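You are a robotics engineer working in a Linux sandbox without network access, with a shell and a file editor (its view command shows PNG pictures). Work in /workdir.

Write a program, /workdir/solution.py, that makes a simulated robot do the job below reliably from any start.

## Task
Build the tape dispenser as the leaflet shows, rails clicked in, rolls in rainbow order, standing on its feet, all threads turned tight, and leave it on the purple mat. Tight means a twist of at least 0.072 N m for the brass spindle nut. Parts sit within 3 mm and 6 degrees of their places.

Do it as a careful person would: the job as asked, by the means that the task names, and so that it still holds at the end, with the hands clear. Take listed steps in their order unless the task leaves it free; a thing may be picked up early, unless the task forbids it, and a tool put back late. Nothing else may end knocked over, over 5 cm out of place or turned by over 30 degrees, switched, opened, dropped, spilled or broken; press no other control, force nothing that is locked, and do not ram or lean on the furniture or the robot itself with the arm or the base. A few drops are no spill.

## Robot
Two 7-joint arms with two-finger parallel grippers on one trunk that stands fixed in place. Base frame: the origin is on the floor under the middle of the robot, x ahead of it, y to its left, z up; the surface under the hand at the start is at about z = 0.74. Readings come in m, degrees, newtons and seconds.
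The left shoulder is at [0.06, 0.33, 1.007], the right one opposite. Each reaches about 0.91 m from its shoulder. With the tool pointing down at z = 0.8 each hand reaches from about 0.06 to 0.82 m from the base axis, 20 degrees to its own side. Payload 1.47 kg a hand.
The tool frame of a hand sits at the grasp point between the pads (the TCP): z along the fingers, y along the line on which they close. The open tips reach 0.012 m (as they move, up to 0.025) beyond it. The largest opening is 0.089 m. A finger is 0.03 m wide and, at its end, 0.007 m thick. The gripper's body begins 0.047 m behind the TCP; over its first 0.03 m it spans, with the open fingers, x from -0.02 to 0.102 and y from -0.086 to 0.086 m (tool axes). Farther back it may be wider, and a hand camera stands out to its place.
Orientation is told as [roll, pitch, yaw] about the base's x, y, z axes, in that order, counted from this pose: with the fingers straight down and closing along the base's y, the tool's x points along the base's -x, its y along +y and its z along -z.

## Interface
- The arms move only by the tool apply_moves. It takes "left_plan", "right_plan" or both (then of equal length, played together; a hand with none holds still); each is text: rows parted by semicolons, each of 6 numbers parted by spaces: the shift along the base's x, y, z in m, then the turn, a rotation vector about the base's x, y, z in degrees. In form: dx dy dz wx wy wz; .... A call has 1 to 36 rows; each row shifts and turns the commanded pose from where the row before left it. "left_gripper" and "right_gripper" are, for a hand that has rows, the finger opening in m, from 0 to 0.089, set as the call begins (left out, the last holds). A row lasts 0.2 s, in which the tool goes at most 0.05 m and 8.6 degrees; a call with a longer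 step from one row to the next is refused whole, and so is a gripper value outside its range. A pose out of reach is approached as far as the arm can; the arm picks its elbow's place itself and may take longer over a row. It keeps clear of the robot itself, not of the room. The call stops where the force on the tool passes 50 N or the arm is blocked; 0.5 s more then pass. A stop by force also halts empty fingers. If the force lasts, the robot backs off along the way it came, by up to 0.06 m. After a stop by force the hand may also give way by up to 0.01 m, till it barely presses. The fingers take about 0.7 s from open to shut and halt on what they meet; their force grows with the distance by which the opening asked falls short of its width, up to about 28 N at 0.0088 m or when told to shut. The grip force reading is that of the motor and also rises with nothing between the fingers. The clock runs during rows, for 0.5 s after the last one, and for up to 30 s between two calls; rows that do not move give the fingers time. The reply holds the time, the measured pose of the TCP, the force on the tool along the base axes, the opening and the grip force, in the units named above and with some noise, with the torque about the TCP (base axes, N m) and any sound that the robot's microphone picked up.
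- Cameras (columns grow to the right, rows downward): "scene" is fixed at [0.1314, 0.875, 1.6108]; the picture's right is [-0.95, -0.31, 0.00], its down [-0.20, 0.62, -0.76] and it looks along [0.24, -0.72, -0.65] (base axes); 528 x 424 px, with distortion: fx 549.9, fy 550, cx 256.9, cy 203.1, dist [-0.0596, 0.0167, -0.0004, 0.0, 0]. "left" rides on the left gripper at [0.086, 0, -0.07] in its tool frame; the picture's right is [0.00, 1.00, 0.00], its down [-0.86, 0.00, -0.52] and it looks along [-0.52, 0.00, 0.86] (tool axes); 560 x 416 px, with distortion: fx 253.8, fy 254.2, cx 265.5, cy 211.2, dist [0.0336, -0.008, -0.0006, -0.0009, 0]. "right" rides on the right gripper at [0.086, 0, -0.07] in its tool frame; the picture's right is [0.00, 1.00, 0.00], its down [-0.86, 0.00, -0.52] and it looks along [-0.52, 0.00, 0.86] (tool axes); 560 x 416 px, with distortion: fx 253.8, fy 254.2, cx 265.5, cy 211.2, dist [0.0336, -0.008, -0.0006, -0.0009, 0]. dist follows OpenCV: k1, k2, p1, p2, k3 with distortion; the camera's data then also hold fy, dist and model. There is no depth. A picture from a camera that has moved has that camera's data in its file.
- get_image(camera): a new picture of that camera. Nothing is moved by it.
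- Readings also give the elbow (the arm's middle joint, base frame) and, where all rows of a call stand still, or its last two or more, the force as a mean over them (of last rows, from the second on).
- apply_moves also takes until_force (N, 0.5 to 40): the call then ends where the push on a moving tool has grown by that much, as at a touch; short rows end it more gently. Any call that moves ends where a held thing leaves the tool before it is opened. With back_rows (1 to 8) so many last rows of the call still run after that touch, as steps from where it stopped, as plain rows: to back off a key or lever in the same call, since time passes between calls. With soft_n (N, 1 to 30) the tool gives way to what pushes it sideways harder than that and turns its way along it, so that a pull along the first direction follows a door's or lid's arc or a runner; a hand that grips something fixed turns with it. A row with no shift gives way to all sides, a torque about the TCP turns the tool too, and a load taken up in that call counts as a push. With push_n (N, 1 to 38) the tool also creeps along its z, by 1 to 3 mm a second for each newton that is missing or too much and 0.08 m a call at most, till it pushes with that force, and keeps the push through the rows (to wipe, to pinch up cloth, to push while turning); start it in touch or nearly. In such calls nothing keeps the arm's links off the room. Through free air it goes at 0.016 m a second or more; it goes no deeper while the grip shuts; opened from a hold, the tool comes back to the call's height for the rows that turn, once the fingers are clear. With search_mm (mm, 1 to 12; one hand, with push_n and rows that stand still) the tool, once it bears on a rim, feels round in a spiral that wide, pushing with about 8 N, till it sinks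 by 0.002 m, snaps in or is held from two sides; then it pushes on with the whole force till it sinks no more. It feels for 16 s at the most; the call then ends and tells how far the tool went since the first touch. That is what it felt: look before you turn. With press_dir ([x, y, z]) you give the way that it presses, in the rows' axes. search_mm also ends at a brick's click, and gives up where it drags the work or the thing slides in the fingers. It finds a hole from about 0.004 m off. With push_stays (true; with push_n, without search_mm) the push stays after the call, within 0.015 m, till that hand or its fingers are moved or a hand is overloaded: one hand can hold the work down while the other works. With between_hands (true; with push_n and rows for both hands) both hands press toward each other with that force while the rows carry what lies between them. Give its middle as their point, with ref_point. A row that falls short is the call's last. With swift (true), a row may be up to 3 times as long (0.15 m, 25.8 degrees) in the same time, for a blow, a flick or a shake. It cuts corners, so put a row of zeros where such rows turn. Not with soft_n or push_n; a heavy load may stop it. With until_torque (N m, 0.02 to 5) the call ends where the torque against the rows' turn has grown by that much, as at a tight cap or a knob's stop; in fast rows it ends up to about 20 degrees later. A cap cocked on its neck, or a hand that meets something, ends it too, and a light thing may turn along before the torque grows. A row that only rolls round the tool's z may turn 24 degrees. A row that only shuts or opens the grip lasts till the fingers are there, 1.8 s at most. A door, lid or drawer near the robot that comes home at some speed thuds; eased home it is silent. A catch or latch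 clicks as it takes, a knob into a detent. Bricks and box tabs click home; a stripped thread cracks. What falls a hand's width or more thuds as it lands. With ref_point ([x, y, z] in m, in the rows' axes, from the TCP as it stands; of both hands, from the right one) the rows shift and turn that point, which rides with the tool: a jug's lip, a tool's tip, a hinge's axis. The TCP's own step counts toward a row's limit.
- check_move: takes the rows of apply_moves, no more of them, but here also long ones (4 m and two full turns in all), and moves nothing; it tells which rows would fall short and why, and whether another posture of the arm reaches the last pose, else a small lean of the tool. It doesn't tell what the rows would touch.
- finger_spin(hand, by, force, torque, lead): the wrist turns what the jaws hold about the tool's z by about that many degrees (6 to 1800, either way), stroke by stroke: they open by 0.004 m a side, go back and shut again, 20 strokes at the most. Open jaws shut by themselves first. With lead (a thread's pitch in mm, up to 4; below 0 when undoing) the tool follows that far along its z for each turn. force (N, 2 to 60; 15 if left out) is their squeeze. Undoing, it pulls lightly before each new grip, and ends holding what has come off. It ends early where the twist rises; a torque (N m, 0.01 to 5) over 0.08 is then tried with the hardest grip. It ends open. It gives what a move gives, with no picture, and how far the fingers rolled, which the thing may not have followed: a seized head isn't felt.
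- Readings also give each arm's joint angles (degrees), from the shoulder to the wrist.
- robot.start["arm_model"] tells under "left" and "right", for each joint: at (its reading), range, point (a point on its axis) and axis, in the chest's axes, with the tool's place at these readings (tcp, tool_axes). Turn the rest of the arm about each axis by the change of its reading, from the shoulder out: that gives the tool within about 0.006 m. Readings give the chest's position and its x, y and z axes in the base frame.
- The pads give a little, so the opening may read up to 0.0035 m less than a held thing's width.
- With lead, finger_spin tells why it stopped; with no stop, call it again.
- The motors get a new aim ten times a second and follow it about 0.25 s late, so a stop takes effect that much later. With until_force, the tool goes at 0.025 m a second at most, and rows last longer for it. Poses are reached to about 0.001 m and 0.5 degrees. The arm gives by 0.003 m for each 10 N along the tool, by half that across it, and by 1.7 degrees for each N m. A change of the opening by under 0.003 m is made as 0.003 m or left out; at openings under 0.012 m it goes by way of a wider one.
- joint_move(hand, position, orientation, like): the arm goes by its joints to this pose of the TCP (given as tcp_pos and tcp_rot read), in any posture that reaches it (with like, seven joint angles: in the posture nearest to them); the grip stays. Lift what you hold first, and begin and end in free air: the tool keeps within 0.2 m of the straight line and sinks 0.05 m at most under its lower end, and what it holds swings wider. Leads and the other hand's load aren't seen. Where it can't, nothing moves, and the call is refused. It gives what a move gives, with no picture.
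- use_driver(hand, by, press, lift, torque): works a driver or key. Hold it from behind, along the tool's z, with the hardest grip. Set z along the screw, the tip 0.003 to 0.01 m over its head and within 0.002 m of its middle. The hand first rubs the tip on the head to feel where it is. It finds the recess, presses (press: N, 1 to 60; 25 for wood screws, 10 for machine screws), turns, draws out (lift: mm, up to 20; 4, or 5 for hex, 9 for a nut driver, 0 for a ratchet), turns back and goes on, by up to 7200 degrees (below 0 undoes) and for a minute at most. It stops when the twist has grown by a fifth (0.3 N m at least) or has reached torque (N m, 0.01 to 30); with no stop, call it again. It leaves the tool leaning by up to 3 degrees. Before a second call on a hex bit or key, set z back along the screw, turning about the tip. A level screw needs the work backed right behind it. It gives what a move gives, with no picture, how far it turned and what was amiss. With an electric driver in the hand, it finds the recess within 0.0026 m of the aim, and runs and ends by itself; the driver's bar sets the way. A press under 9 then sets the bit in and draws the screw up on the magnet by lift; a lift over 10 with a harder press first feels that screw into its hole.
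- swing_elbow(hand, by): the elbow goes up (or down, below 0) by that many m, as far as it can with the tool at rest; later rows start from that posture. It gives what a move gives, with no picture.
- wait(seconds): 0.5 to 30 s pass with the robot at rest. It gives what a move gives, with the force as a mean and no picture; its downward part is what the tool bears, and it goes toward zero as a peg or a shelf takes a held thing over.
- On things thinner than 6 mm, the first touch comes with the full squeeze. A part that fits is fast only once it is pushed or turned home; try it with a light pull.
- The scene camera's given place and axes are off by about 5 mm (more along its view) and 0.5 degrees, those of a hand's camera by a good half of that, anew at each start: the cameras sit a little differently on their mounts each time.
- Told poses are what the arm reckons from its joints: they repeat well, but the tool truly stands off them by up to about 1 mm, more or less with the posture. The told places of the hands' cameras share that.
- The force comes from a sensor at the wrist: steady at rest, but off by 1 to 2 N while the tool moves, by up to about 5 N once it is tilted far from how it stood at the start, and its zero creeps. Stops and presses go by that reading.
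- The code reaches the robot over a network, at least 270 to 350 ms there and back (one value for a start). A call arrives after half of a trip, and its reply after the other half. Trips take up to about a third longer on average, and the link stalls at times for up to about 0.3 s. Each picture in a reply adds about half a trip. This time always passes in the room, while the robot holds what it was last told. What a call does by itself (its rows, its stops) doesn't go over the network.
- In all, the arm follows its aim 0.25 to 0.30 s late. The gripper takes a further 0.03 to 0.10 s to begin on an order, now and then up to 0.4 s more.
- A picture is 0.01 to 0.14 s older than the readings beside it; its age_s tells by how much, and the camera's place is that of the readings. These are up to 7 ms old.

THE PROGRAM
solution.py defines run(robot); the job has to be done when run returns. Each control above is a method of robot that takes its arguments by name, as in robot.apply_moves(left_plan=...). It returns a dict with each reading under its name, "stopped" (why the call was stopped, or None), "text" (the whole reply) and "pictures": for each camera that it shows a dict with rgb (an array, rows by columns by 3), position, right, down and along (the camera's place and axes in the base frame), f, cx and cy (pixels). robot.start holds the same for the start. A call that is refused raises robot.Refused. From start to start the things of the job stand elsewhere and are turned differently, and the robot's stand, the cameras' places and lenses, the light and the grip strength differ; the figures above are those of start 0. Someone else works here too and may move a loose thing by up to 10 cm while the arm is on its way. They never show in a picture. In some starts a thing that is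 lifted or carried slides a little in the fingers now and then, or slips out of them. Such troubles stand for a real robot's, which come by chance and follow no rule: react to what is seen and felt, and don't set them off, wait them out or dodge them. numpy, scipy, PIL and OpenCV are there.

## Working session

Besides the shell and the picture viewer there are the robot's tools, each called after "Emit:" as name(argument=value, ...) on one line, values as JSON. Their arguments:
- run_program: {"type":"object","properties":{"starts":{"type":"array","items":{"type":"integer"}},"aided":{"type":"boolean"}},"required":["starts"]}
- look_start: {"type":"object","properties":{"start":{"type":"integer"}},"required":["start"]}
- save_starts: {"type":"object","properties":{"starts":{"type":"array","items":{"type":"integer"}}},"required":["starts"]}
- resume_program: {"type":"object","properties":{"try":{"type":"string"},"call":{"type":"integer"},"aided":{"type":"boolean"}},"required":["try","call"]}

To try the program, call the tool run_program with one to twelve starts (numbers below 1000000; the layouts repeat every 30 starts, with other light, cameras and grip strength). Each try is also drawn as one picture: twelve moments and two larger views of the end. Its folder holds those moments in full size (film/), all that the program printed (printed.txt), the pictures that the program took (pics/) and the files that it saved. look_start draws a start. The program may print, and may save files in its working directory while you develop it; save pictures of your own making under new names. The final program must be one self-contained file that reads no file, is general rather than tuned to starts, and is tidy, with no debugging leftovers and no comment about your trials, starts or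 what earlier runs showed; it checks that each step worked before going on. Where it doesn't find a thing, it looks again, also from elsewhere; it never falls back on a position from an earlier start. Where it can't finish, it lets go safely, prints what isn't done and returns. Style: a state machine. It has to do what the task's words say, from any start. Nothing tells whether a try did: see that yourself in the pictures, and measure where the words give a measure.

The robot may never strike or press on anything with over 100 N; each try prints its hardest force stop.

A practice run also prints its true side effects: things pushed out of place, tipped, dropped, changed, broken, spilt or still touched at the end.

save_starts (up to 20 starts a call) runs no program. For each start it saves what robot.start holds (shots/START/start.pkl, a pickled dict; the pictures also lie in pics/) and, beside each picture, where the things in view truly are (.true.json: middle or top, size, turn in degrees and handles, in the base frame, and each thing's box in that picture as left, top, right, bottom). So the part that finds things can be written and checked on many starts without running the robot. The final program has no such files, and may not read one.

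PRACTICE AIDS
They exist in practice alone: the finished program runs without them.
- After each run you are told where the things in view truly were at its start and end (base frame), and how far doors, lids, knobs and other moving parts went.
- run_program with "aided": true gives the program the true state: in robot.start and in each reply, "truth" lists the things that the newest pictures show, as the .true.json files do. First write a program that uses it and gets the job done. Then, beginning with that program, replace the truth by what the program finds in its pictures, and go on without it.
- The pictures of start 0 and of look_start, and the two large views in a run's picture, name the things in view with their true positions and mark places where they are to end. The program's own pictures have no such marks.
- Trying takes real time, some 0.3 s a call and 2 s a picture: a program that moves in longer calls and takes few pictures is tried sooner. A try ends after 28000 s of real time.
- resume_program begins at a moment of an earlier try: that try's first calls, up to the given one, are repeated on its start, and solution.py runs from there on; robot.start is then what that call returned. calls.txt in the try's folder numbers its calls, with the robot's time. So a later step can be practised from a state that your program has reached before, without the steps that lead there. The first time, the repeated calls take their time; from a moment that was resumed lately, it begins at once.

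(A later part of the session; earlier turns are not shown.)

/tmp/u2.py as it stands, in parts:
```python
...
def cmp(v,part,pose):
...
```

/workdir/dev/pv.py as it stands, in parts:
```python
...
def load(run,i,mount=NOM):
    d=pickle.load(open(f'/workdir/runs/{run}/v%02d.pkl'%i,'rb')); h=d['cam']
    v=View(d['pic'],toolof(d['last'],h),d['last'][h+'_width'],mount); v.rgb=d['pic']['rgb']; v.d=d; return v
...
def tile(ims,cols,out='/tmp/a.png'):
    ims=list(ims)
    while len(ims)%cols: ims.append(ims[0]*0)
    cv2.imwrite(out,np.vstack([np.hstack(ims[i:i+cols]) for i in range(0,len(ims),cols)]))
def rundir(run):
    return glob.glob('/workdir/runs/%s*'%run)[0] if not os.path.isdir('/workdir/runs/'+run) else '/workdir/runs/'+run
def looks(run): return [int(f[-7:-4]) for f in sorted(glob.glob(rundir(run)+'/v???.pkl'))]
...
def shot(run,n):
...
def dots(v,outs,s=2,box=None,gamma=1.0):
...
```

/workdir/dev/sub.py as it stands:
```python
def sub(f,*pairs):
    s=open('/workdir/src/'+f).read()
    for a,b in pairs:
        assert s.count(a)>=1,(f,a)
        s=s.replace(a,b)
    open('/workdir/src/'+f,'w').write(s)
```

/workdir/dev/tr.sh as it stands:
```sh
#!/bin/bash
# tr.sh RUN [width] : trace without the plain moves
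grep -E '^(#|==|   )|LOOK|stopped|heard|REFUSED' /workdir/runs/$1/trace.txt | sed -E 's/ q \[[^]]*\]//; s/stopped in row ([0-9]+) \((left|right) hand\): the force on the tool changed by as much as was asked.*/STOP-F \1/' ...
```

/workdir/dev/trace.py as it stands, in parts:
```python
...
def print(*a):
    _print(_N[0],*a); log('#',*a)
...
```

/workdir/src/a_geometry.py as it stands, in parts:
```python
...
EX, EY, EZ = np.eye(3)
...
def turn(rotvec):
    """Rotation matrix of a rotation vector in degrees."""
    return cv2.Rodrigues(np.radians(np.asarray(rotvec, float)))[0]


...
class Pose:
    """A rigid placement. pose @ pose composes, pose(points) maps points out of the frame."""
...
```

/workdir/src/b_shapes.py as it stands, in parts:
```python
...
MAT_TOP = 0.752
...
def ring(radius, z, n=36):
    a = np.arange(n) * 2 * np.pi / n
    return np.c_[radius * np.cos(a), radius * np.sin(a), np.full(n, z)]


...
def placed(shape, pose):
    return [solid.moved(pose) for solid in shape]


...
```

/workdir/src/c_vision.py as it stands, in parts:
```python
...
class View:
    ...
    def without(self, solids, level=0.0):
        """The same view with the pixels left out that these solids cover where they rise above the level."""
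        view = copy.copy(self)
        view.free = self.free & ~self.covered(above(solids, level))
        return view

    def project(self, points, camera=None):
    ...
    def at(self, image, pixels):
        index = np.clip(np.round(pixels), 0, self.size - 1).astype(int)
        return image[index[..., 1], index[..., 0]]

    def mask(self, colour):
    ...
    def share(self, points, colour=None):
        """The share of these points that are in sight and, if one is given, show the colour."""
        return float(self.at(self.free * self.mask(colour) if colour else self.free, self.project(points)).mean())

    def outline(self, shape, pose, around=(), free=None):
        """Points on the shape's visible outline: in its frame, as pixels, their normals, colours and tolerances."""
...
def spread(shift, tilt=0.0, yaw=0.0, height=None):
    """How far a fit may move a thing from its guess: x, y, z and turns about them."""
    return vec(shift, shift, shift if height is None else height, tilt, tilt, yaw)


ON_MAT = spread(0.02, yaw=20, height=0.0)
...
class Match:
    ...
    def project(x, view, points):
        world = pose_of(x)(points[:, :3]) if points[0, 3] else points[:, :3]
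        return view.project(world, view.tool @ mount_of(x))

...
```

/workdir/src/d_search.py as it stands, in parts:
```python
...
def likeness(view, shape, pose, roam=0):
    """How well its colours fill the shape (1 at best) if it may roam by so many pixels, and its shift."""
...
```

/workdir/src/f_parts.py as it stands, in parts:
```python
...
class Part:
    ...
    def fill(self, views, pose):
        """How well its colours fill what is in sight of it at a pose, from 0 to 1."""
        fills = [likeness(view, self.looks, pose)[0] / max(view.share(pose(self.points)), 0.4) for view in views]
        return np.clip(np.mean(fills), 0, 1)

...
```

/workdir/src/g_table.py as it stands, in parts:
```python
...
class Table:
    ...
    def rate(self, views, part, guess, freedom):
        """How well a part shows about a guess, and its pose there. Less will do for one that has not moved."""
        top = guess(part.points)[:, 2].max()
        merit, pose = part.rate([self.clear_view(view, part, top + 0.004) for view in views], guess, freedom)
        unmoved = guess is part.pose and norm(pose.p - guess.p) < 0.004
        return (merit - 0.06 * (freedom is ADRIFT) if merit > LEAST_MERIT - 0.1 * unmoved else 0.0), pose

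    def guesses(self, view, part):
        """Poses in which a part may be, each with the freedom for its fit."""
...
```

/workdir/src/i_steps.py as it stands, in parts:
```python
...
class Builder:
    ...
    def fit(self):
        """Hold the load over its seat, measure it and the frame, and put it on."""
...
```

Emit:
run_program(starts=[11,3,8,20,29,14], aided=true)

```text
start 11: the program ran to its end; ended at 776 s after 331 calls; force stops 0; side effects: none; picture: runs/022_start11/film.png
truly, at the start (base frame, m): purple mat top [0.57, -0.153, 0.752], turned -90.0 degrees; dispenser frame middle [0.615, -0.156, 0.822], turned -90.0 degrees; red washi roll middle [0.574, -0.018, 0.759], turned 90.0 degrees; orange washi roll middle [0.658, 0.122, 0.759], turned 90.0 degrees; yellow washi roll middle [0.573, 0.122, 0.759], turned 90.0 degrees; green washi roll middle [0.659, -0.018, 0.759], turned 90.0 degrees; teal washi roll middle [0.659, 0.052, 0.759], turned 90.0 degrees; blue washi roll middle [0.573, 0.192, 0.759], turned 90.0 degrees; purple washi roll middle [0.658, 0.192, 0.759], turned 90.0 degrees; end plate middle [0.566, -0.336, 0.758], turned -90.0 degrees; tape rail middle [0.686, -0.375, 0.819], turned 90.0 degrees; tape rail middle [0.686, -0.431, 0.819], turned 90.0 degrees; brass spindle nut middle [0.576, -0.453, 0.759], turned 90.0 degrees; purple project board middle [0.57, -0.153, 0.764], turned -90.0 degrees; black washi roll middle [0.574, 0.052, 0.759], turned 90.0 degrees
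truly, at the end (base frame, m): purple mat top [0.57, -0.153, 0.752], turned -90.0 degrees; dispenser frame middle [0.459, 0.049, 0.779], turned 142.0 degrees; red washi roll middle [0.459, 0.1, 0.781], turned -177.0 degrees; orange washi roll middle [0.459, 0.085, 0.781], turned -1.0 degrees; yellow washi roll middle [0.459, 0.07, 0.781], turned -1.0 degrees; green washi roll middle [0.459, 0.055, 0.781], turned -178.0 degrees; teal washi roll middle [0.459, 0.04, 0.781], turned -2.0 degrees; blue washi roll middle [0.459, 0.025, 0.781], turned 0.0 degrees; purple washi roll middle [0.46, 0.01, 0.78], turned 0.0 degrees; end plate middle [0.459, -0.006, 0.779], turned 89.0 degrees; tape rail middle [0.492, 0.053, 0.767], turned -179.0 degrees; tape rail middle [0.426, 0.052, 0.767], turned -179.0 degrees; brass spindle nut middle [0.46, -0.019, 0.782], turned 0.0 degrees
93 The first rail is on.
109 The second rail is on.
127 The red roll is on.
148 The orange roll is on.
165 The yellow roll is on.
184 The green roll is on.
202 The teal roll is on.
218 The blue roll is on.
234 The purple roll is on.
252 The end plate is on.
321 The nut is on.
331 Done: the dispenser stands on its feet on the mat.

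start 3: the program ran to its end; ended at 857 s after 367 calls; force stops 0; side effects: none; picture: runs/022_start3/film.png
truly, at the start (base frame, m): purple mat top [0.51, -0.136, 0.752], turned -91.0 degrees; dispenser frame middle [0.555, -0.139, 0.822], turned -91.0 degrees; red washi roll middle [0.517, -0.001, 0.759], turned 89.0 degrees; orange washi roll middle [0.604, 0.138, 0.759], turned 89.0 degrees; yellow washi roll middle [0.519, 0.139, 0.759], turned 89.0 degrees; green washi roll middle [0.602, -0.002, 0.759], turned 89.0 degrees; teal washi roll middle [0.603, 0.068, 0.759], turned 89.0 degrees; blue washi roll middle [0.52, 0.209, 0.759], turned 89.0 degrees; purple washi roll middle [0.605, 0.208, 0.759], turned 89.0 degrees; end plate middle [0.503, -0.319, 0.758], turned -91.0 degrees; tape rail middle [0.622, -0.359, 0.819], turned 89.0 degrees; tape rail middle [0.622, -0.415, 0.819], turned 89.0 degrees; brass spindle nut middle [0.511, -0.436, 0.759], turned 89.0 degrees; purple project board middle [0.51, -0.136, 0.764], turned -91.0 degrees; black washi roll middle [0.518, 0.069, 0.759], turned 89.0 degrees; dispenser leaflet middle [0.86, -0.128, 0.873], turned -78.0 degrees
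truly, at the end (base frame, m): purple mat top [0.51, -0.136, 0.752], turned -91.0 degrees; dispenser frame middle [0.427, -0.112, 0.779], turned 19.0 degrees; red washi roll middle [0.454, -0.069, 0.781], turned 149.0 degrees; orange washi roll middle [0.446, -0.082, 0.781], turned -52.0 degrees; yellow washi roll middle [0.438, -0.094, 0.781], turned -128.0 degrees; green washi roll middle [0.43, -0.107, 0.781], turned 149.0 degrees; teal washi roll middle [0.422, -0.12, 0.781], turned -44.0 degrees; blue washi roll middle [0.414, -0.133, 0.78], turned -32.0 degrees; purple washi roll middle [0.406, -0.145, 0.78], turned -34.0 degrees; end plate middle [0.398, -0.159, 0.779], turned 65.0 degrees; tape rail middle [0.457, -0.127, 0.767], turned 148.0 degrees; tape rail middle [0.401, -0.092, 0.767], turned 148.0 degrees; brass spindle nut middle [0.391, -0.17, 0.781], turned 148.0 degrees; purple project board middle [0.51, -0.136, 0.764], turned -91.0 degrees
78 The first rail is on.
93 The second rail is on.
109 The red roll is on.
132 The orange roll is on.
148 The yellow roll is on.
164 The green roll is on.
180 The teal roll is on.
189 Setback: the blue roll slipped out of the fingers.
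211 The blue roll is on.
228 The purple roll is on.
245 The end plate is on.
262 Setback: the nut slipped out of the fingers.
343 The nut is on.
367 Done: the dispenser stands on its feet on the mat.

start 8: the program ran to its end; ended at 734 s after 319 calls; force stops 0; side effects: none; picture: runs/022_start8/film.png
truly, at the start (base frame, m): purple mat top [0.559, 0.0, 0.752], turned -88.0 degrees; dispenser frame middle [0.604, -0.002, 0.822], turned -88.0 degrees; red washi roll middle [0.56, 0.135, 0.759], turned 92.0 degrees; orange washi roll middle [0.641, 0.277, 0.759], turned 92.0 degrees; yellow washi roll middle [0.556, 0.275, 0.759], turned 92.0 degrees; green washi roll middle [0.645, 0.137, 0.759], turned 92.0 degrees; teal washi roll middle [0.643, 0.207, 0.759], turned 92.0 degrees; blue washi roll middle [0.554, 0.345, 0.759], turned 92.0 degrees; purple washi roll middle [0.639, 0.347, 0.759], turned 92.0 degrees; end plate middle [0.559, -0.183, 0.758], turned -88.0 degrees; tape rail middle [0.68, -0.219, 0.819], turned 92.0 degrees; tape rail middle [0.682, -0.275, 0.819], turned 92.0 degrees; brass spindle nut middle [0.573, -0.3, 0.759], turned 92.0 degrees; purple project board middle [0.559, 0.0, 0.764], turned -88.0 degrees; black washi roll middle [0.558, 0.205, 0.759], turned 92.0 degrees
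truly, at the end (base frame, m): purple mat top [0.559, 0.0, 0.752], turned -88.0 degrees; dispenser frame middle [0.528, -0.001, 0.779], turned 33.0 degrees; red washi roll middle [0.541, 0.049, 0.781], turned 168.0 degrees; orange washi roll middle [0.537, 0.034, 0.781], turned -14.0 degrees; yellow washi roll middle [0.533, 0.019, 0.781], turned -16.0 degrees; green washi roll middle [0.53, 0.005, 0.781], turned 172.0 degrees; teal washi roll middle [0.526, -0.01, 0.781], turned -16.0 degrees; blue washi roll middle [0.523, -0.024, 0.78], turned -14.0 degrees; purple washi roll middle [0.519, -0.039, 0.78], turned -14.0 degrees; end plate middle [0.515, -0.055, 0.779], turned 83.0 degrees; tape rail middle [0.561, -0.005, 0.767], turned 167.0 degrees; tape rail middle [0.497, 0.01, 0.767], turned 167.0 degrees; brass spindle nut middle [0.512, -0.067, 0.781], turned 167.0 degrees; black washi roll middle [0.558, 0.205, 0.759], turned 92.0 degrees
51 The first rail is on.
68 The second rail is on.
90 The red roll is on.
107 The orange roll is on.
123 The yellow roll is on.
139 The green roll is on.
155 The teal roll is on.
178 The blue roll is on.
187 Setback: the purple roll slipped out of the fingers.
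215 The purple roll is on.
238 The end plate is on.
309 The nut is on.
319 Done: the dispenser stands on its feet on the mat.

start 20: the program ran to its end; ended at 678 s after 298 calls; force stops 0; side effects: none; picture: runs/022_start20/film.png
truly, at the start (base frame, m): purple mat top [0.431, -0.058, 0.752], turned -88.0 degrees; dispenser frame middle [0.476, -0.06, 0.822], turned -88.0 degrees; red washi roll middle [0.432, 0.077, 0.759], turned 92.0 degrees; orange washi roll middle [0.513, 0.22, 0.759], turned 92.0 degrees; yellow washi roll middle [0.428, 0.217, 0.759], turned 92.0 degrees; green washi roll middle [0.517, 0.08, 0.759], turned 92.0 degrees; teal washi roll middle [0.515, 0.15, 0.759], turned 92.0 degrees; blue washi roll middle [0.426, 0.287, 0.759], turned 92.0 degrees; purple washi roll middle [0.511, 0.29, 0.759], turned 92.0 degrees; end plate middle [0.431, -0.241, 0.758], turned -88.0 degrees; tape rail middle [0.553, -0.276, 0.819], turned 92.0 degrees; tape rail middle [0.554, -0.332, 0.819], turned 92.0 degrees; brass spindle nut middle [0.445, -0.358, 0.759], turned 92.0 degrees; black washi roll middle [0.43, 0.147, 0.759], turned 92.0 degrees; purple project board middle [0.431, -0.058, 0.764], turned -88.0 degrees; dispenser leaflet middle [0.826, -0.017, 0.873], turned -99.0 degrees
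truly, at the end (base frame, m): purple mat top [0.431, -0.058, 0.752], turned -88.0 degrees; dispenser frame middle [0.474, -0.057, 0.779], turned 94.0 degrees; red washi roll middle [0.472, -0.006, 0.781], turned 1.0 degrees; orange washi roll middle [0.473, -0.021, 0.781], turned 1.0 degrees; yellow washi roll middle [0.473, -0.036, 0.781], turned -178.0 degrees; green washi roll middle [0.474, -0.051, 0.78], turned 1.0 degrees; teal washi roll middle [0.474, -0.066, 0.78], turned 1.0 degrees; blue washi roll middle [0.474, -0.081, 0.781], turned 1.0 degrees; purple washi roll middle [0.475, -0.096, 0.78], turned 1.0 degrees; end plate middle [0.475, -0.112, 0.779], turned 91.0 degrees; tape rail middle [0.507, -0.053, 0.767], turned -178.0 degrees; tape rail middle [0.441, -0.055, 0.767], turned -178.0 degrees; brass spindle nut middle [0.476, -0.125, 0.781], turned -3.0 degrees; letter b peg middle [0.578, -0.613, 0.764], turned -180.0 degrees; black washi roll middle [0.43, 0.147, 0.759], turned 92.0 degrees; letter peg holder middle [0.62, -0.655, 0.749], turned -90.0 degrees
36 The first rail is on.
56 The second rail is on.
73 The red roll is on.
94 The orange roll is on.
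103 Setback: the yellow roll slipped out of the fingers.
121 The yellow roll is on.
130 Setback: the green roll slipped out of the fingers.
149 The green roll is on.
166 The teal roll is on.
182 The blue roll is on.
199 The purple roll is on.
217 The end plate is on.
288 The nut is on.
298 Done: the dispenser stands on its feet on the mat.

start 29: the program ran to its end; ended at 721 s after 341 calls; force stops 0; side effects: none; picture: runs/022_start29/film.png
truly, at the start (base frame, m): purple mat top [0.567, -0.089, 0.752], turned -92.0 degrees; dispenser frame middle [0.611, -0.094, 0.822], turned -92.0 degrees; red washi roll middle [0.577, 0.046, 0.759], turned 88.0 degrees; orange washi roll middle [0.667, 0.182, 0.759], turned 88.0 degrees; yellow washi roll middle [0.582, 0.185, 0.759], turned 88.0 degrees; green washi roll middle [0.662, 0.042, 0.759], turned 88.0 degrees; teal washi roll middle [0.665, 0.112, 0.759], turned 88.0 degrees; blue washi roll middle [0.585, 0.255, 0.759], turned 88.0 degrees; purple washi roll middle [0.67, 0.252, 0.759], turned 88.0 degrees; end plate middle [0.554, -0.272, 0.758], turned -92.0 degrees; tape rail middle [0.673, -0.316, 0.819], turned 88.0 degrees; tape rail middle [0.671, -0.371, 0.819], turned 88.0 degrees; brass spindle nut middle [0.56, -0.389, 0.759], turned 88.0 degrees; purple project board middle [0.567, -0.089, 0.764], turned -92.0 degrees; black washi roll middle [0.58, 0.115, 0.759], turned 88.0 degrees
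truly, at the end (base frame, m): purple mat top [0.567, -0.089, 0.752], turned -92.0 degrees; dispenser frame middle [0.489, -0.065, 0.822], turned -111.0 degrees; red washi roll middle [0.49, -0.061, 0.771], turned 86.0 degrees; orange washi roll middle [0.49, -0.061, 0.786], turned 68.0 degrees; yellow washi roll middle [0.491, -0.062, 0.801], turned 53.0 degrees; green washi roll middle [0.491, -0.062, 0.816], turned 61.0 degrees; teal washi roll middle [0.49, -0.061, 0.831], turned 64.0 degrees; blue washi roll middle [0.49, -0.061, 0.846], turned 51.0 degrees; purple washi roll middle [0.49, -0.062, 0.861], turned 50.0 degrees; end plate middle [0.489, -0.064, 0.878], turned -110.0 degrees; tape rail middle [0.516, -0.087, 0.819], turned 104.0 degrees; tape rail middle [0.454, -0.064, 0.819], turned 114.0 degrees; brass spindle nut middle [0.527, -0.116, 0.763], turned 109.0 degrees
80 The first rail is on.
98 The second rail is on.
119 The red roll is on.
135 The orange roll is on.
139 Setback: the yellow roll is not where it was.
191 The yellow roll is on.
207 The green roll is on.
224 The teal roll is on.
241 The blue roll is on.
257 The purple roll is on.
274 The end plate is on.
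277 Setback: the frame is not where it was.
282 Setback: the frame is not where it was.
287 Setback: the frame is not where it was.
292 Setback: the frame is not where it was.
297 Setback: the frame is not where it was.
304 Setback: the frame is not where it was.
309 Setback: the frame is not where it was.
314 Setback: the frame is not where it was.
333 Setback: the nut slipped out of the fingers.
338 Setback: there is no way to take hold of the nut.
340 Setback: there is no way to take hold of the nut.
341 Not done: fit the nut, see the dispenser stand on its feet.

start 14: the program ran to its end; ended at 772 s after 341 calls; force stops 0; side effects: none; picture: runs/022_start14/film.png
truly, at the start (base frame, m): purple mat top [0.518, -0.091, 0.752], turned -88.0 degrees; dispenser frame middle [0.563, -0.093, 0.822], turned -88.0 degrees; red washi roll middle [0.518, 0.044, 0.759], turned 92.0 degrees; orange washi roll middle [0.599, 0.187, 0.759], turned 92.0 degrees; yellow washi roll middle [0.514, 0.184, 0.759], turned 92.0 degrees; green washi roll middle [0.603, 0.047, 0.759], turned 92.0 degrees; teal washi roll middle [0.601, 0.117, 0.759], turned 92.0 degrees; blue washi roll middle [0.511, 0.254, 0.759], turned 92.0 degrees; purple washi roll middle [0.596, 0.257, 0.759], turned 92.0 degrees; end plate middle [0.519, -0.274, 0.758], turned -88.0 degrees; tape rail middle [0.64, -0.309, 0.819], turned 92.0 degrees; tape rail middle [0.642, -0.365, 0.819], turned 92.0 degrees; brass spindle nut middle [0.533, -0.391, 0.759], turned 92.0 degrees; black washi roll middle [0.516, 0.114, 0.759], turned 92.0 degrees; purple project board middle [0.518, -0.091, 0.764], turned -88.0 degrees
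truly, at the end (base frame, m): purple mat top [0.518, -0.091, 0.752], turned -88.0 degrees; dispenser frame middle [0.486, -0.086, 0.779], turned 20.0 degrees; red washi roll middle [0.506, -0.04, 0.781], turned 157.0 degrees; orange washi roll middle [0.5, -0.053, 0.781], turned 159.0 degrees; yellow washi roll middle [0.494, -0.067, 0.781], turned -98.0 degrees; green washi roll middle [0.488, -0.081, 0.781], turned 161.0 degrees; teal washi roll middle [0.482, -0.094, 0.781], turned 158.0 degrees; blue washi roll middle [0.476, -0.108, 0.781], turned -26.0 degrees; purple washi roll middle [0.469, -0.122, 0.781], turned -25.0 degrees; end plate middle [0.463, -0.137, 0.779], turned 75.0 degrees; tape rail middle [0.517, -0.097, 0.767], turned 156.0 degrees; tape rail middle [0.457, -0.07, 0.767], turned 156.0 degrees; brass spindle nut middle [0.457, -0.148, 0.782], turned 156.0 degrees
63 The first rail is on.
99 The second rail is on.
108 Setback: the red roll slipped out of the fingers.
127 The red roll is on.
148 The orange roll is on.
166 The yellow roll is on.
182 The green roll is on.
198 The teal roll is on.
214 The blue roll is on.
232 The purple roll is on.
251 The end plate is on.
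327 The nut is on.
341 Done: the dispenser stands on its feet on the mat.
```

```bash
cd /workdir && cp -r src old/src_022 && dev/sum.sh 022 | cut -c1-175
```

```text
## 022_start11
  252 settle frame True 0.69 raw 0.69 moved [0.6 0.5 0. ] err [-1.4  0.5 -0.5] tilt 0/0.0 yaw 1.0/0.6
  states 41 dithers [0, 0, 0, 0, 0, 0, 0, 0, 0, 1, 2] # Done: the dispenser stands on its feet on the mat.  330 t770 cpu 19
## 022_start14
  43 settle black roll True 0.69 0.69  [0.5183 0.1137 0.752 ] err [-2.3  0.3 -0.5] tilt 0/0.0
  108 # Setback: the red roll slipped out of the fingers.
  269 gauge nut 1.00 1.00 1.00 1.00 78 [-0.2 -0.  -0.5] [ 0.  -0.2 -0. ] err [-1.7  0.5 -0.3] tilt 0/0.3
  338    LOSE black roll
  340 settle frame True 0.73 0.75 0.75  [ 0.5177 -0.0233  0.782 ] err [-2.6  1.6  0. ] tilt 90/90.0 yaw 110.0/-24.3
  340 settle black roll True 0.64 0.69 0.68  [0.5148 0.1074 0.7609] err [ 0.   5.9 -9.3] tilt 0/10.3
  states 45 dithers [0, 1, 0, 0, 0, 0, 0, 0, 0, 0, 1, 2] # Done: the dispenser stands on its feet on the mat.  340 t765 cpu 28
## 022_start20
  44 gauge second rail 1.00 1.00 0.89 0.37 97 [ 0.1 -0.   0.2] [ 0.1 -0.1  0. ] err [-2.   0.9 -0.4] tilt 0/0.2
  103 heard: thud']
  103 # Setback: the yellow roll slipped out of the fingers.
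  130 heard: thud']
  130 # Setback: the green roll slipped out of the fingers.
  222 settle frame True 0.67 raw 0.67 moved [-1.2  0.3  0. ] err [ 1.8 -1.1 -0.5] tilt 0/0.0 yaw 3.0/6.0
  states 47 dithers [0, 0, 0, 0, 0, 0, 0, 0, 0, 0, 0, 1, 2] # Done: the dispenser stands on its feet on the mat.  297 t663 cpu 29
## 022_start29
  139    LOSE yellow roll
  139 # Setback: the yellow roll is not where it was.
  142    LOSE black roll
  251 gauge purple roll 0.89 0.91 0.91 0.91 169 [-0.7 -0.  -1.6] [ 0.  -0.2  0. ] err [ 0.1 -0.   1.6] tilt 0/0.4
  268 settle frame True 0.70 raw 0.70 moved [-0.8 -0.1  0. ] err [ 0.7  0.5 -0.5] tilt 0/0.0 yaw -23.0/-22.6
  277    LOSE frame
  277 # Setback: the frame is not where it was.
  282    LOSE frame
  282 # Setback: the frame is not where it was.
  287    LOSE frame
  287 # Setback: the frame is not where it was.
  292    LOSE frame
  292 # Setback: the frame is not where it was.
  297    LOSE frame
  297 # Setback: the frame is not where it was.
  302 settle frame True 0.62 raw 0.62 moved [0.1 2.3 0. ] err [ 0.3 -1.7 -0.5] tilt 0/0.0 yaw -23.0/-23.1
  304    LOSE frame
  304 # Setback: the frame is not where it was.
  309    LOSE frame
  309 # Setback: the frame is not where it was.
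  314    LOSE frame
  314 # Setback: the frame is not where it was.
  319 settle frame True 0.64 raw 0.64 moved [1.6 0.4 0. ] err [-1.1 -0.2 -0.5] tilt 0/0.0 yaw -23.0/-28.7
  321 settle frame True 0.58 raw 0.58 moved [-1.  -1.4  0. ] err [-0.2  1.3 -0.5] tilt 0/0.0 yaw -23.0/-26.8
  333 heard: thud']
  333 # Setback: the nut slipped out of the fingers.
  338    LOSE nut
  338 # Setback: there is no way to take hold of the nut.
  340 settle nut True 0.75 0.71 0.70  [ 0.5201 -0.1191  0.7628] err [0.3 0.7 0.3] tilt 90/90.0
  340    LOSE nut
  340 # Setback: there is no way to take hold of the nut.
  341 # Not done: fit the nut, see the dispenser stand on its feet.
  states 71 dithers [0, 0, 0, 0, 0, 0, 0, 0, 0, 1, 0] # Not done: fit the nut, see the dispenser stand on its feet  340 t716 cpu 30
## 022_start3
  189 # Setback: the blue roll slipped out of the fingers.
  222 gauge purple roll 0.87 0.95 0.84 0.95 155 [ 1.1  0.  -1.2] [ 0.   1.2 -0. ] err [-0.8  0.8 -1.6] tilt 0/1.1
  262 # Setback: the nut slipped out of the fingers.
  354    LOSE black roll
  354 settle black roll True 0.70  [ 0.4104 -0.105   0.772 ] err [114.  170.1 -13. ] tilt 0/90.0
  365 settle frame True 0.73 0.73  [ 0.465  -0.0529  0.782 ] err [-0.8  0.8  0. ] tilt 90/90.0 yaw 109.0/-31.8
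  states 50 dithers [0, 0, 0, 0, 0, 0, 0, 0, 0, 0, 1, 0, 2] # Done: the dispenser stands on its feet on the mat.  365 t850 cpu 42
## 022_start8
  187 # Setback: the purple roll slipped out of the fingers.
  190 settle purple roll True 0.90 0.92 0.91  [0.6182 0.2871 0.7616] err [-1.   1.  -9.7] tilt 0/18.9
  192 settle purple roll True 0.90 0.97 0.90 raw 0.96 moved [-1.4 -1.7 -9.6] err [-0.8  0.6 -0.5] tilt 0/0.0
  220 settle end plate True 0.00 0.93 0.92 raw 0.00 moved [45.5 46.3  0. ] err [0.1 1.  0. ] tilt 0/0.0 yaw 7.0/6.8
  states 45 dithers [0, 0, 0, 0, 0, 0, 0, 2, 0, 2, 1, 2] # Done: the dispenser stands on its feet on the mat.  318 t726 cpu 21
```

```bash
cd /workdir && sed -n '/^275 /,$p' runs/022_start29/trace.txt | grep -E '^(#|==|   )|LOOK|stopped' | cut -c1-170 | head -30; cat > /tmp/u7.py <<'P'
exec(open('/tmp/u2.py').read())
ims=[]
for R,n in(('022_start29',277),('022_start29',321),('022_start20',222),('022_start11',252),('022_start29',268),('022_start29',340)):
    v=shot(R,n); t=v.table; f=t.frame
    w=v.without(placed(v.load.shape,v.tool@v.grip)) if v.load else v
    sh=f.firm+(placed(t.plate.shape,t.plate.seat) if n==252 else [])
    m=fit([w],sh,f.pose,ON_MAT,around=placed(f.loose,f.pose)); print(m.support)
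    ims.append(dots(w,[w.outline(sh,f.pose,placed(f.loose,f.pose))],2,(90,0,440,350),0.8))
tile(ims,3)
P
python /tmp/u7.py
```

```text
277 LOOK left None 
   settle frame False 0.00 raw 0.56  
   LOSE frame
# Setback: the frame is not where it was.
== RECOVER after call 277 t563 cpu 19
== SURVEY after call 278 t565 cpu 19
280 LOOK left None 
   settle frame True 0.92 0.92  [ 0.4898 -0.0616  0.752 ] err [ 0.4  0.4 -0.5] tilt 0/0.0 yaw -23.0/-22.7
== BRACE after call 280 t570 cpu 19
282 LOOK left None 
   settle frame False 0.00 raw 0.56  
   LOSE frame
# Setback: the frame is not where it was.
== RECOVER after call 282 t575 cpu 20
== SURVEY after call 283 t578 cpu 20
285 LOOK left None 
   settle frame True 0.92 0.92  [ 0.4898 -0.0616  0.752 ] err [ 0.4  0.3 -0.5] tilt 0/0.0 yaw -23.0/-22.6
== BRACE after call 285 t582 cpu 21
287 LOOK left None 
   settle frame False 0.00 raw 0.56  
   LOSE frame
# Setback: the frame is not where it was.
== RECOVER after call 287 t588 cpu 21
== SURVEY after call 288 t590 cpu 21
290 LOOK left None 
   settle frame True 0.93 0.93  [ 0.4897 -0.0617  0.752 ] err [ 0.5  0.5 -0.5] tilt 0/0.0 yaw -23.0/-22.6
== BRACE after call 290 t595 cpu 22
292 LOOK left None 
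   settle frame False 0.00 raw 0.53  
   LOSE frame
0.5575757575757576
0.5801217038539553
0.6686868686868687
0.6887966804979253
0.7027027027027027
0.9113924050632911
```

View /tmp/a.png

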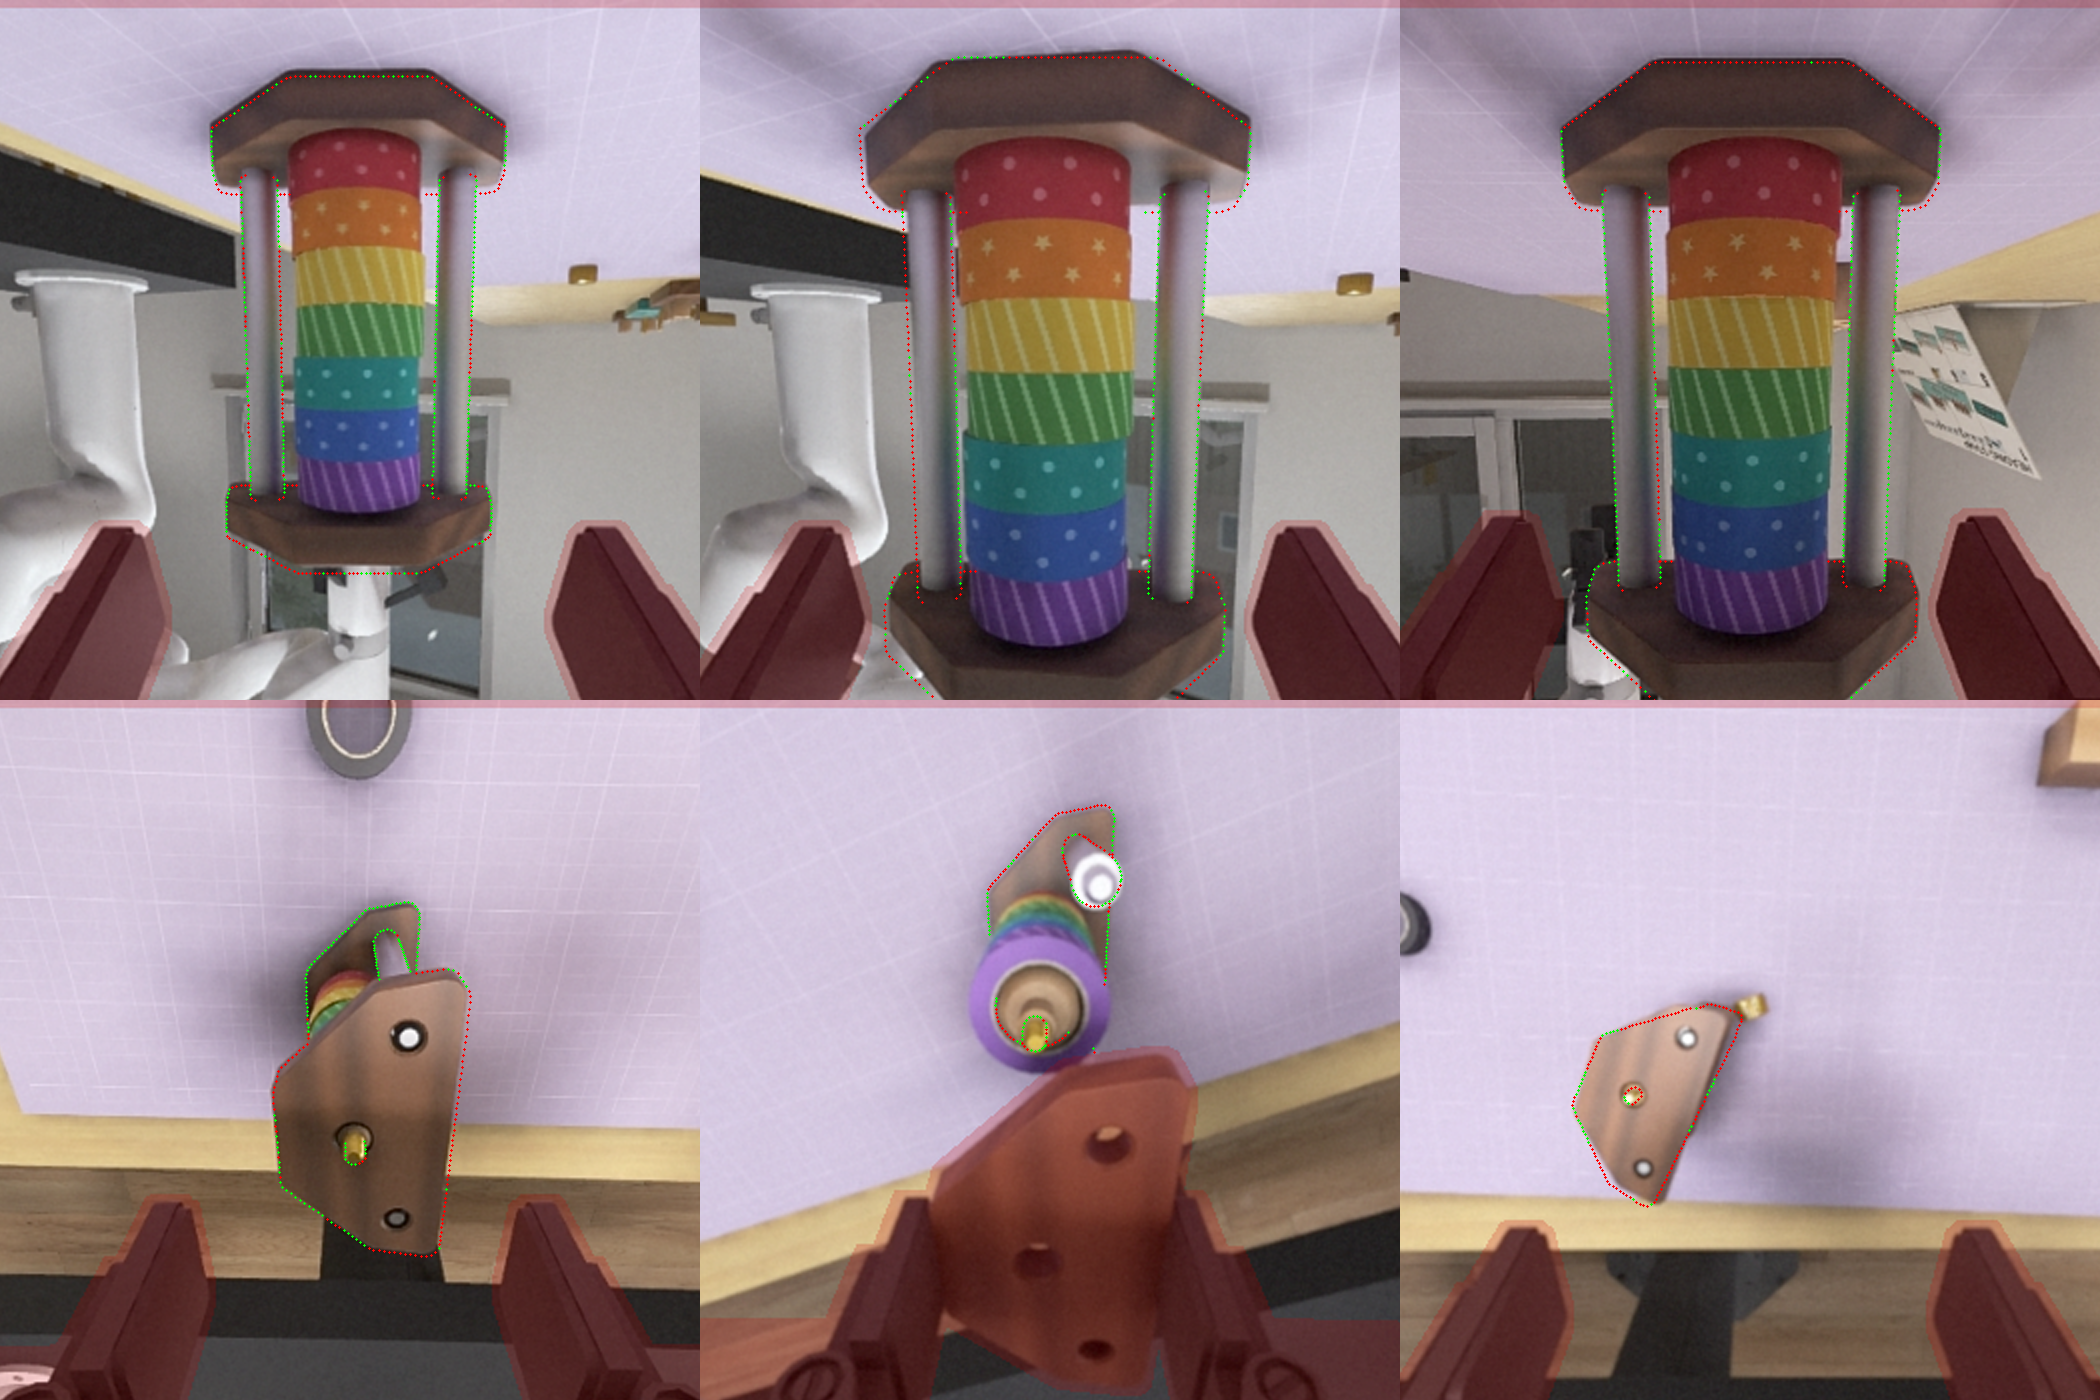

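```bash
cd /workdir && for s in 11 3 29 14 8 20; do echo "-- $s: $(grep -n 'settle black' runs/022_start$s/trace.txt | head -2 | cut -c1-110 | tr '\n' ' ') looks in first survey: $(awk '/== SURVEY/{f++} /== (MOVE|FETCH)/{exit} /LOOK/{n++} END{print n}' runs/022_start$s/trace.txt)"; done
grep -E 'STOP-F|snap' <(dev/tr.sh 022_start8 170) | sed -n '3,12p'; dev/tr.sh 022_start14 200 | sed -n '/first rail is on/,/second rail is on/p'
cat > /tmp/u8.py <<'P'
exec(open('/tmp/u2.py').read())
ims=[]
for s in(11,3,29,14):
    R='022_start%d'%s; k=0
    for n in looks(R)[:8]:
        v=shot(R,n); T=[t for t in v.d['truth'] if t['name']=='black washi roll']
        if T and k<4:
            p=Pose((*T[0]['centre'][:2],MAT_TOP)); b=v.table.spare
            if v.share(p(b.points))<0.9: continue
            m=fit([v],b.shape,p,ON_MAT); u=v.project(p.p+(0,0,.008)).astype(int); k+=1
            q=v.project(p(ring(0.017,0.015)))
            print(s,n,'sup %.2f fill %.2f'%(m.support,b.fill([v],m.pose)),'val %.2f sat %.2f lilac %.3f'%tuple(np.median(v.at(x,q)) for x in(v.value,v.saturation,v.lilac)),'mat val %.2f lilac %.3f'%tuple(np.median(v.at(x,v.project(p(ring(0.032,0))))) for x in(v.value,v.lilac)))
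            im=np.pad(v.rgb[:,:,::-1],((40,40),(40,40),(0,0)))[u[1]+10:u[1]+70,u[0]+10:u[0]+70]
            mk=np.pad(v.mask('dark'),40)[u[1]+10:u[1]+70,u[0]+10:u[0]+70]
            ims.append(cv2.resize(np.hstack([im,np.dstack([np.uint8(mk*255)]*3)]),None,fx=3,fy=3))
tile(ims,4)
P
python /tmp/u8.py
```

```text
-- 11: 152:   settle black roll True 0.81 0.82  [0.574  0.0514 0.752 ] err [-0.   0.6 -0.5] tilt 0/0.0  looks in first survey: 9
-- 3: 78:   settle black roll True 0.99  [0.5201 0.0686 0.752 ] err [-2.1  0.4 -0.5] tilt 0/0.0 511:   settle black roll True 0.70  [ 0.4104 -0.105   0.772 ] err [114.  170.1 -13. ] tilt 0/90.0  looks in first survey: 9
-- 29: 80:   settle black roll True 0.98  [0.5795 0.1166 0.752 ] err [ 0.5 -1.6 -0.5] tilt 0/0.0 213:   settle black roll False      looks in first survey: 9
-- 14: 63:   settle black roll True 0.69 0.69  [0.5183 0.1137 0.752 ] err [-2.3  0.3 -0.5] tilt 0/0.0 483:   settle black roll False      looks in first survey: 9
-- 8: 30:   settle black roll True 0.83  [0.5597 0.2058 0.752 ] err [-1.7 -0.8 -0.5] tilt 0/0.0  looks in first survey: 4
-- 20: 30:   settle black roll True 0.76 0.77 0.77  [0.4309 0.148  0.752 ] err [-0.9 -1.  -0.5] tilt 0/0.0  looks in first survey: 4
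66 t147 apply r 2 {} [0.4977, -0.0055, 0.8662] [-0.4, 0.2, 9.3] F [-3.8, -3.6, 18.4] T [-0.23, 0.03, -0.01] w 0.0115 27.7  ['heard: snap']
168 t347 apply l 10 {'until_force': 5} [0.53, -0.001, 0.8965] [-0.3, 0.2, 161.9] F [0.0, -0.2, 0.2] T [0.01, 0.01, -0.01] w 0.0399 28.1 STOP-F 5
171 t352 apply l 10 {'until_force': 5} [0.5314, -0.0013, 0.8967] [-0.3, 0.2, 161.9] F [0.2, -0.1, -0.2] T [0.01, 0.03, -0.01] w 0.0399 28.0 STOP-F 5
205 t413 apply l 6 {'until_force': 5} [0.53, 0.0002, 0.8958] [0.0, -0.1, 166.5] F [-0.8, 0.0, 0.7] T [0.02, -0.05, 0.0] w 0.0385 28.3 STOP-F 4
208 t418 apply l 6 {'until_force': 5} [0.5313, -0.0001, 0.8975] [0.0, -0.1, 166.5] F [-0.9, 0.2, 0.4] T [0.0, -0.04, -0.01] w 0.0385 28.2 STOP-F 4
235 t468 apply r 12 {'until_force': 5} [0.5286, -0.0023, 0.8957] [0.0, 0.0, 166.5] F [-0.4, 0.4, 0.6] T [-0.03, -0.04, 0.0] w 0.0539 28.2 STOP-F 12
260 t523 apply r 10 {'until_force': 3} [0.5284, 0.0002, 0.918] [0.0, 0.1, -8.8] F [-1.0, -0.2, 0.5] T [-0.14, -0.12, 0.0] w 0.0217 27.9 STOP-F 10
262 t532 apply r 6 {'until_force': 4} [0.5288, -0.0012, 0.9188] [-0.1, -0.1, 80.6] F [-0.5, 0.3, -2.3] T [-0.04, -0.06, -0.01] w 0.0217 28.3 STOP-F 6
314 t718 apply l 5 {'until_force': 4} [0.524, -0.0209, 0.7808] [1.8, 23.1, -102.8] F [0.0, -0.2, -0.3] T [-0.07, -0.1, -0.01] w 0.0766 27.9 STOP-F 5
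# The first rail is on.
== FETCH after call 63 t133 cpu 4
65 LOOK right None 
   settle rail block True 0.95 raw 0.95 moved [ 0.4 -0.9  0. ] (unseen)
== FIT after call 69 t147 cpu 5
71 LOOK right second rail err [-0.8  0.5  0.2] tilt 0/0.0
   gauge second rail 1.00 1.00 1.00 0.52 98 [ 0. -0. -0.] [-0.2 -0.2 -0. ] err [-1.   0.4  0.2] tilt 0/0.3
   settle frame True 0.89 raw 0.89 moved [-0.2 -0.6  0. ] err [-0.5 -0.2 -0.5] tilt 0/0.0 yaw -26.0/-25.6
76 t161 apply r 8 {'until_force': 8} [0.4508, -0.082, 0.8686] [-0.4, 0.1, 2.8] F [0.5, 0.5, 1.0] T [-0.08, 0.05, 0.0] w 0.0121 28.4 STOP-F 8
97 t190 apply r 2 {} [0.4528, -0.0797, 0.8962] [-0.2, -0.4, 2.8] F [-8.2, -4.5, 31.8] T [-0.16, 0.32, -0.01] w 0.0076 28.5  ['heard: snap']
# The second rail is on.
11 6 sup 0.78 fill 0.13 val 0.39 sat 0.10 lilac 0.081 mat val 0.74 lilac 0.143
11 11 sup 0.76 fill 0.34 val 0.34 sat 0.11 lilac 0.092 mat val 0.81 lilac 0.128
11 13 sup 0.91 fill 0.39 val 0.39 sat 0.09 lilac 0.075 mat val 0.77 lilac 0.133
11 18 sup 0.82 fill 0.21 val 0.41 sat 0.10 lilac 0.082 mat val 0.82 lilac 0.129
3 6 sup 0.88 fill 0.06 val 0.42 sat 0.11 lilac 0.087 mat val 0.73 lilac 0.143
3 11 sup 0.63 fill 0.39 val 0.37 sat 0.10 lilac 0.083 mat val 0.78 lilac 0.133
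3 13 sup 0.76 fill 0.22 val 0.39 sat 0.09 lilac 0.076 mat val 0.74 lilac 0.144
3 18 sup 0.76 fill 0.17 val 0.41 sat 0.10 lilac 0.078 mat val 0.80 lilac 0.129
29 6 sup 0.67 fill 0.13 val 0.40 sat 0.10 lilac 0.080 mat val 0.73 lilac 0.140
29 11 sup 0.62 fill 0.34 val 0.35 sat 0.11 lilac 0.086 mat val 0.83 lilac 0.130
29 13 sup 0.74 fill 0.21 val 0.40 sat 0.09 lilac 0.068 mat val 0.76 lilac 0.138
29 18 sup 0.74 fill 0.21 val 0.43 sat 0.10 lilac 0.083 mat val 0.81 lilac 0.129
14 6 sup 0.65 fill 0.14 val 0.40 sat 0.09 lilac 0.075 mat val 0.74 lilac 0.141
14 11 sup 0.65 fill 0.35 val 0.35 sat 0.11 lilac 0.087 mat val 0.80 lilac 0.132
14 13 sup 0.67 fill 0.35 val 0.38 sat 0.09 lilac 0.073 mat val 0.75 lilac 0.138
14 18 sup 0.64 fill 0.14 val 0.42 sat 0.08 lilac 0.070 mat val 0.83 lilac 0.125
```

View /tmp/a.png

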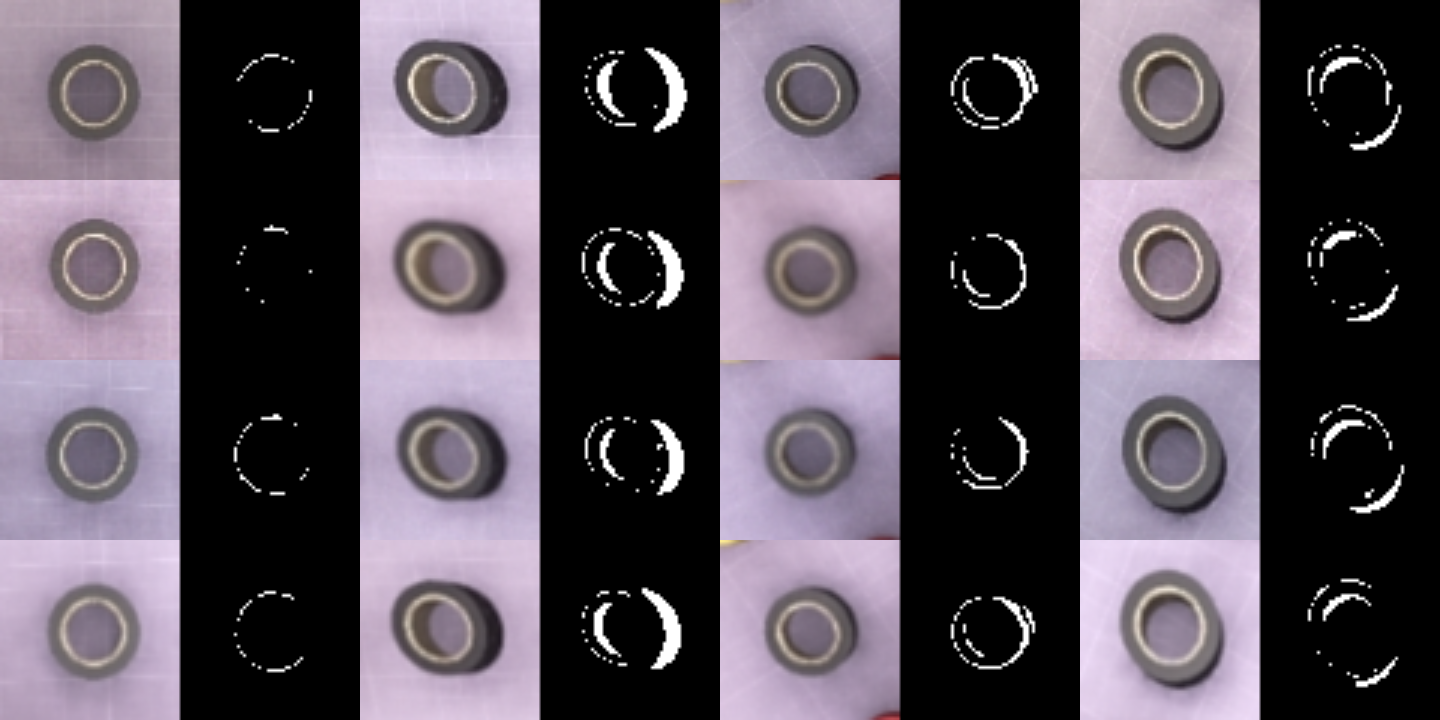

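```bash
cd /workdir && cat > /tmp/u9.py <<'P'
exec(open('/tmp/u2.py').read())
ims=[]
for R in('022_start3','022_start14','022_start11','022_start20'):
    ns=[n for n in looks(R) if 'nut' in pickle.load(open(rundir(R)+'/v%03d.pkl'%n,'rb'))['state']['fitted']]
    for n in ns[:2]:
        v=shot(R,n); t=v.table; f=t.frame; s=f.last_seen
        g=Pose((*s.p[:2],MAT_TOP+0.03),turn(EZ*s.yaw)@turn(EX*90))
        m,p=f.rate([v],g,ON_MAT); m2,p2=f.rate([v],g,spread(0.02,2,20,0.002)); print(R,n,'%.2f %.2f'%(m,m2),cmp(v,f,p),'fill %.2f'%likeness(v,f.looks,p)[0],[ (np.round(q.p-p.p,3),round(q.yaw)) for q,_ in t.guesses(v,f)][:2])
        u=v.project(p((0,0,.07))).astype(int); u=np.clip(u,90,[470,326])
        ims.append(dots(v,[v.outline(f.firm,p,placed(f.loose,p))],3,(u[0]-90,u[1]-90,u[0]+90,u[1]+90),0.8))
tile(ims,3)
P
python /tmp/u9.py
```

```text
022_start3 352 0.79 0.61 err [0. 1. 0.] tilt 90/90.0 yaw 109.0/-32.0 fill 0.85 [(array([-0.003,  0.002, -0.   ]), -30), (array([-0.003,  0.002, -0.   ]), -30)]
022_start3 354 0.65 0.68 err [ 2.2 -0.6  0. ] tilt 90/90.0 yaw 109.0/-31.9 fill 0.71 [(array([ 0.   , -0.001, -0.   ]), -30), (array([ 0.001,  0.   , -0.   ]), -30)]
022_start14 336 0.62 0.62 err [-3.1  2.   0. ] tilt 90/90.0 yaw 110.0/-24.3 fill 0.72 [(array([ 0.002, -0.001, -0.   ]), -30), (array([ 0.003, -0.001, -0.   ]), -30)]
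022_start14 338 0.58 0.56 err [ 3.2 -1.3  0. ] tilt 90/90.0 yaw 110.0/-24.3 fill 0.69 [(array([ 0.008, -0.005, -0.   ]), -30), (array([ 0.01 , -0.004, -0.   ]), -30)]
022_start11 330 0.90 0.92 err [-0.3  0.4  0. ] tilt 90/90.0 yaw 232.0/0.5 fill 0.83 [(array([ 0.001,  0.   , -0.   ]), 0), (array([ 0.001,  0.001, -0.   ]), 0)]
022_start20 297 0.92 0.93 err [ 0.2 -0.6  0. ] tilt 90/90.0 yaw 184.0/1.5 fill 0.85 [(array([ 0.002,  0.001, -0.   ]), 0), (array([ 0.002,  0.001, -0.   ]), 0)]
```

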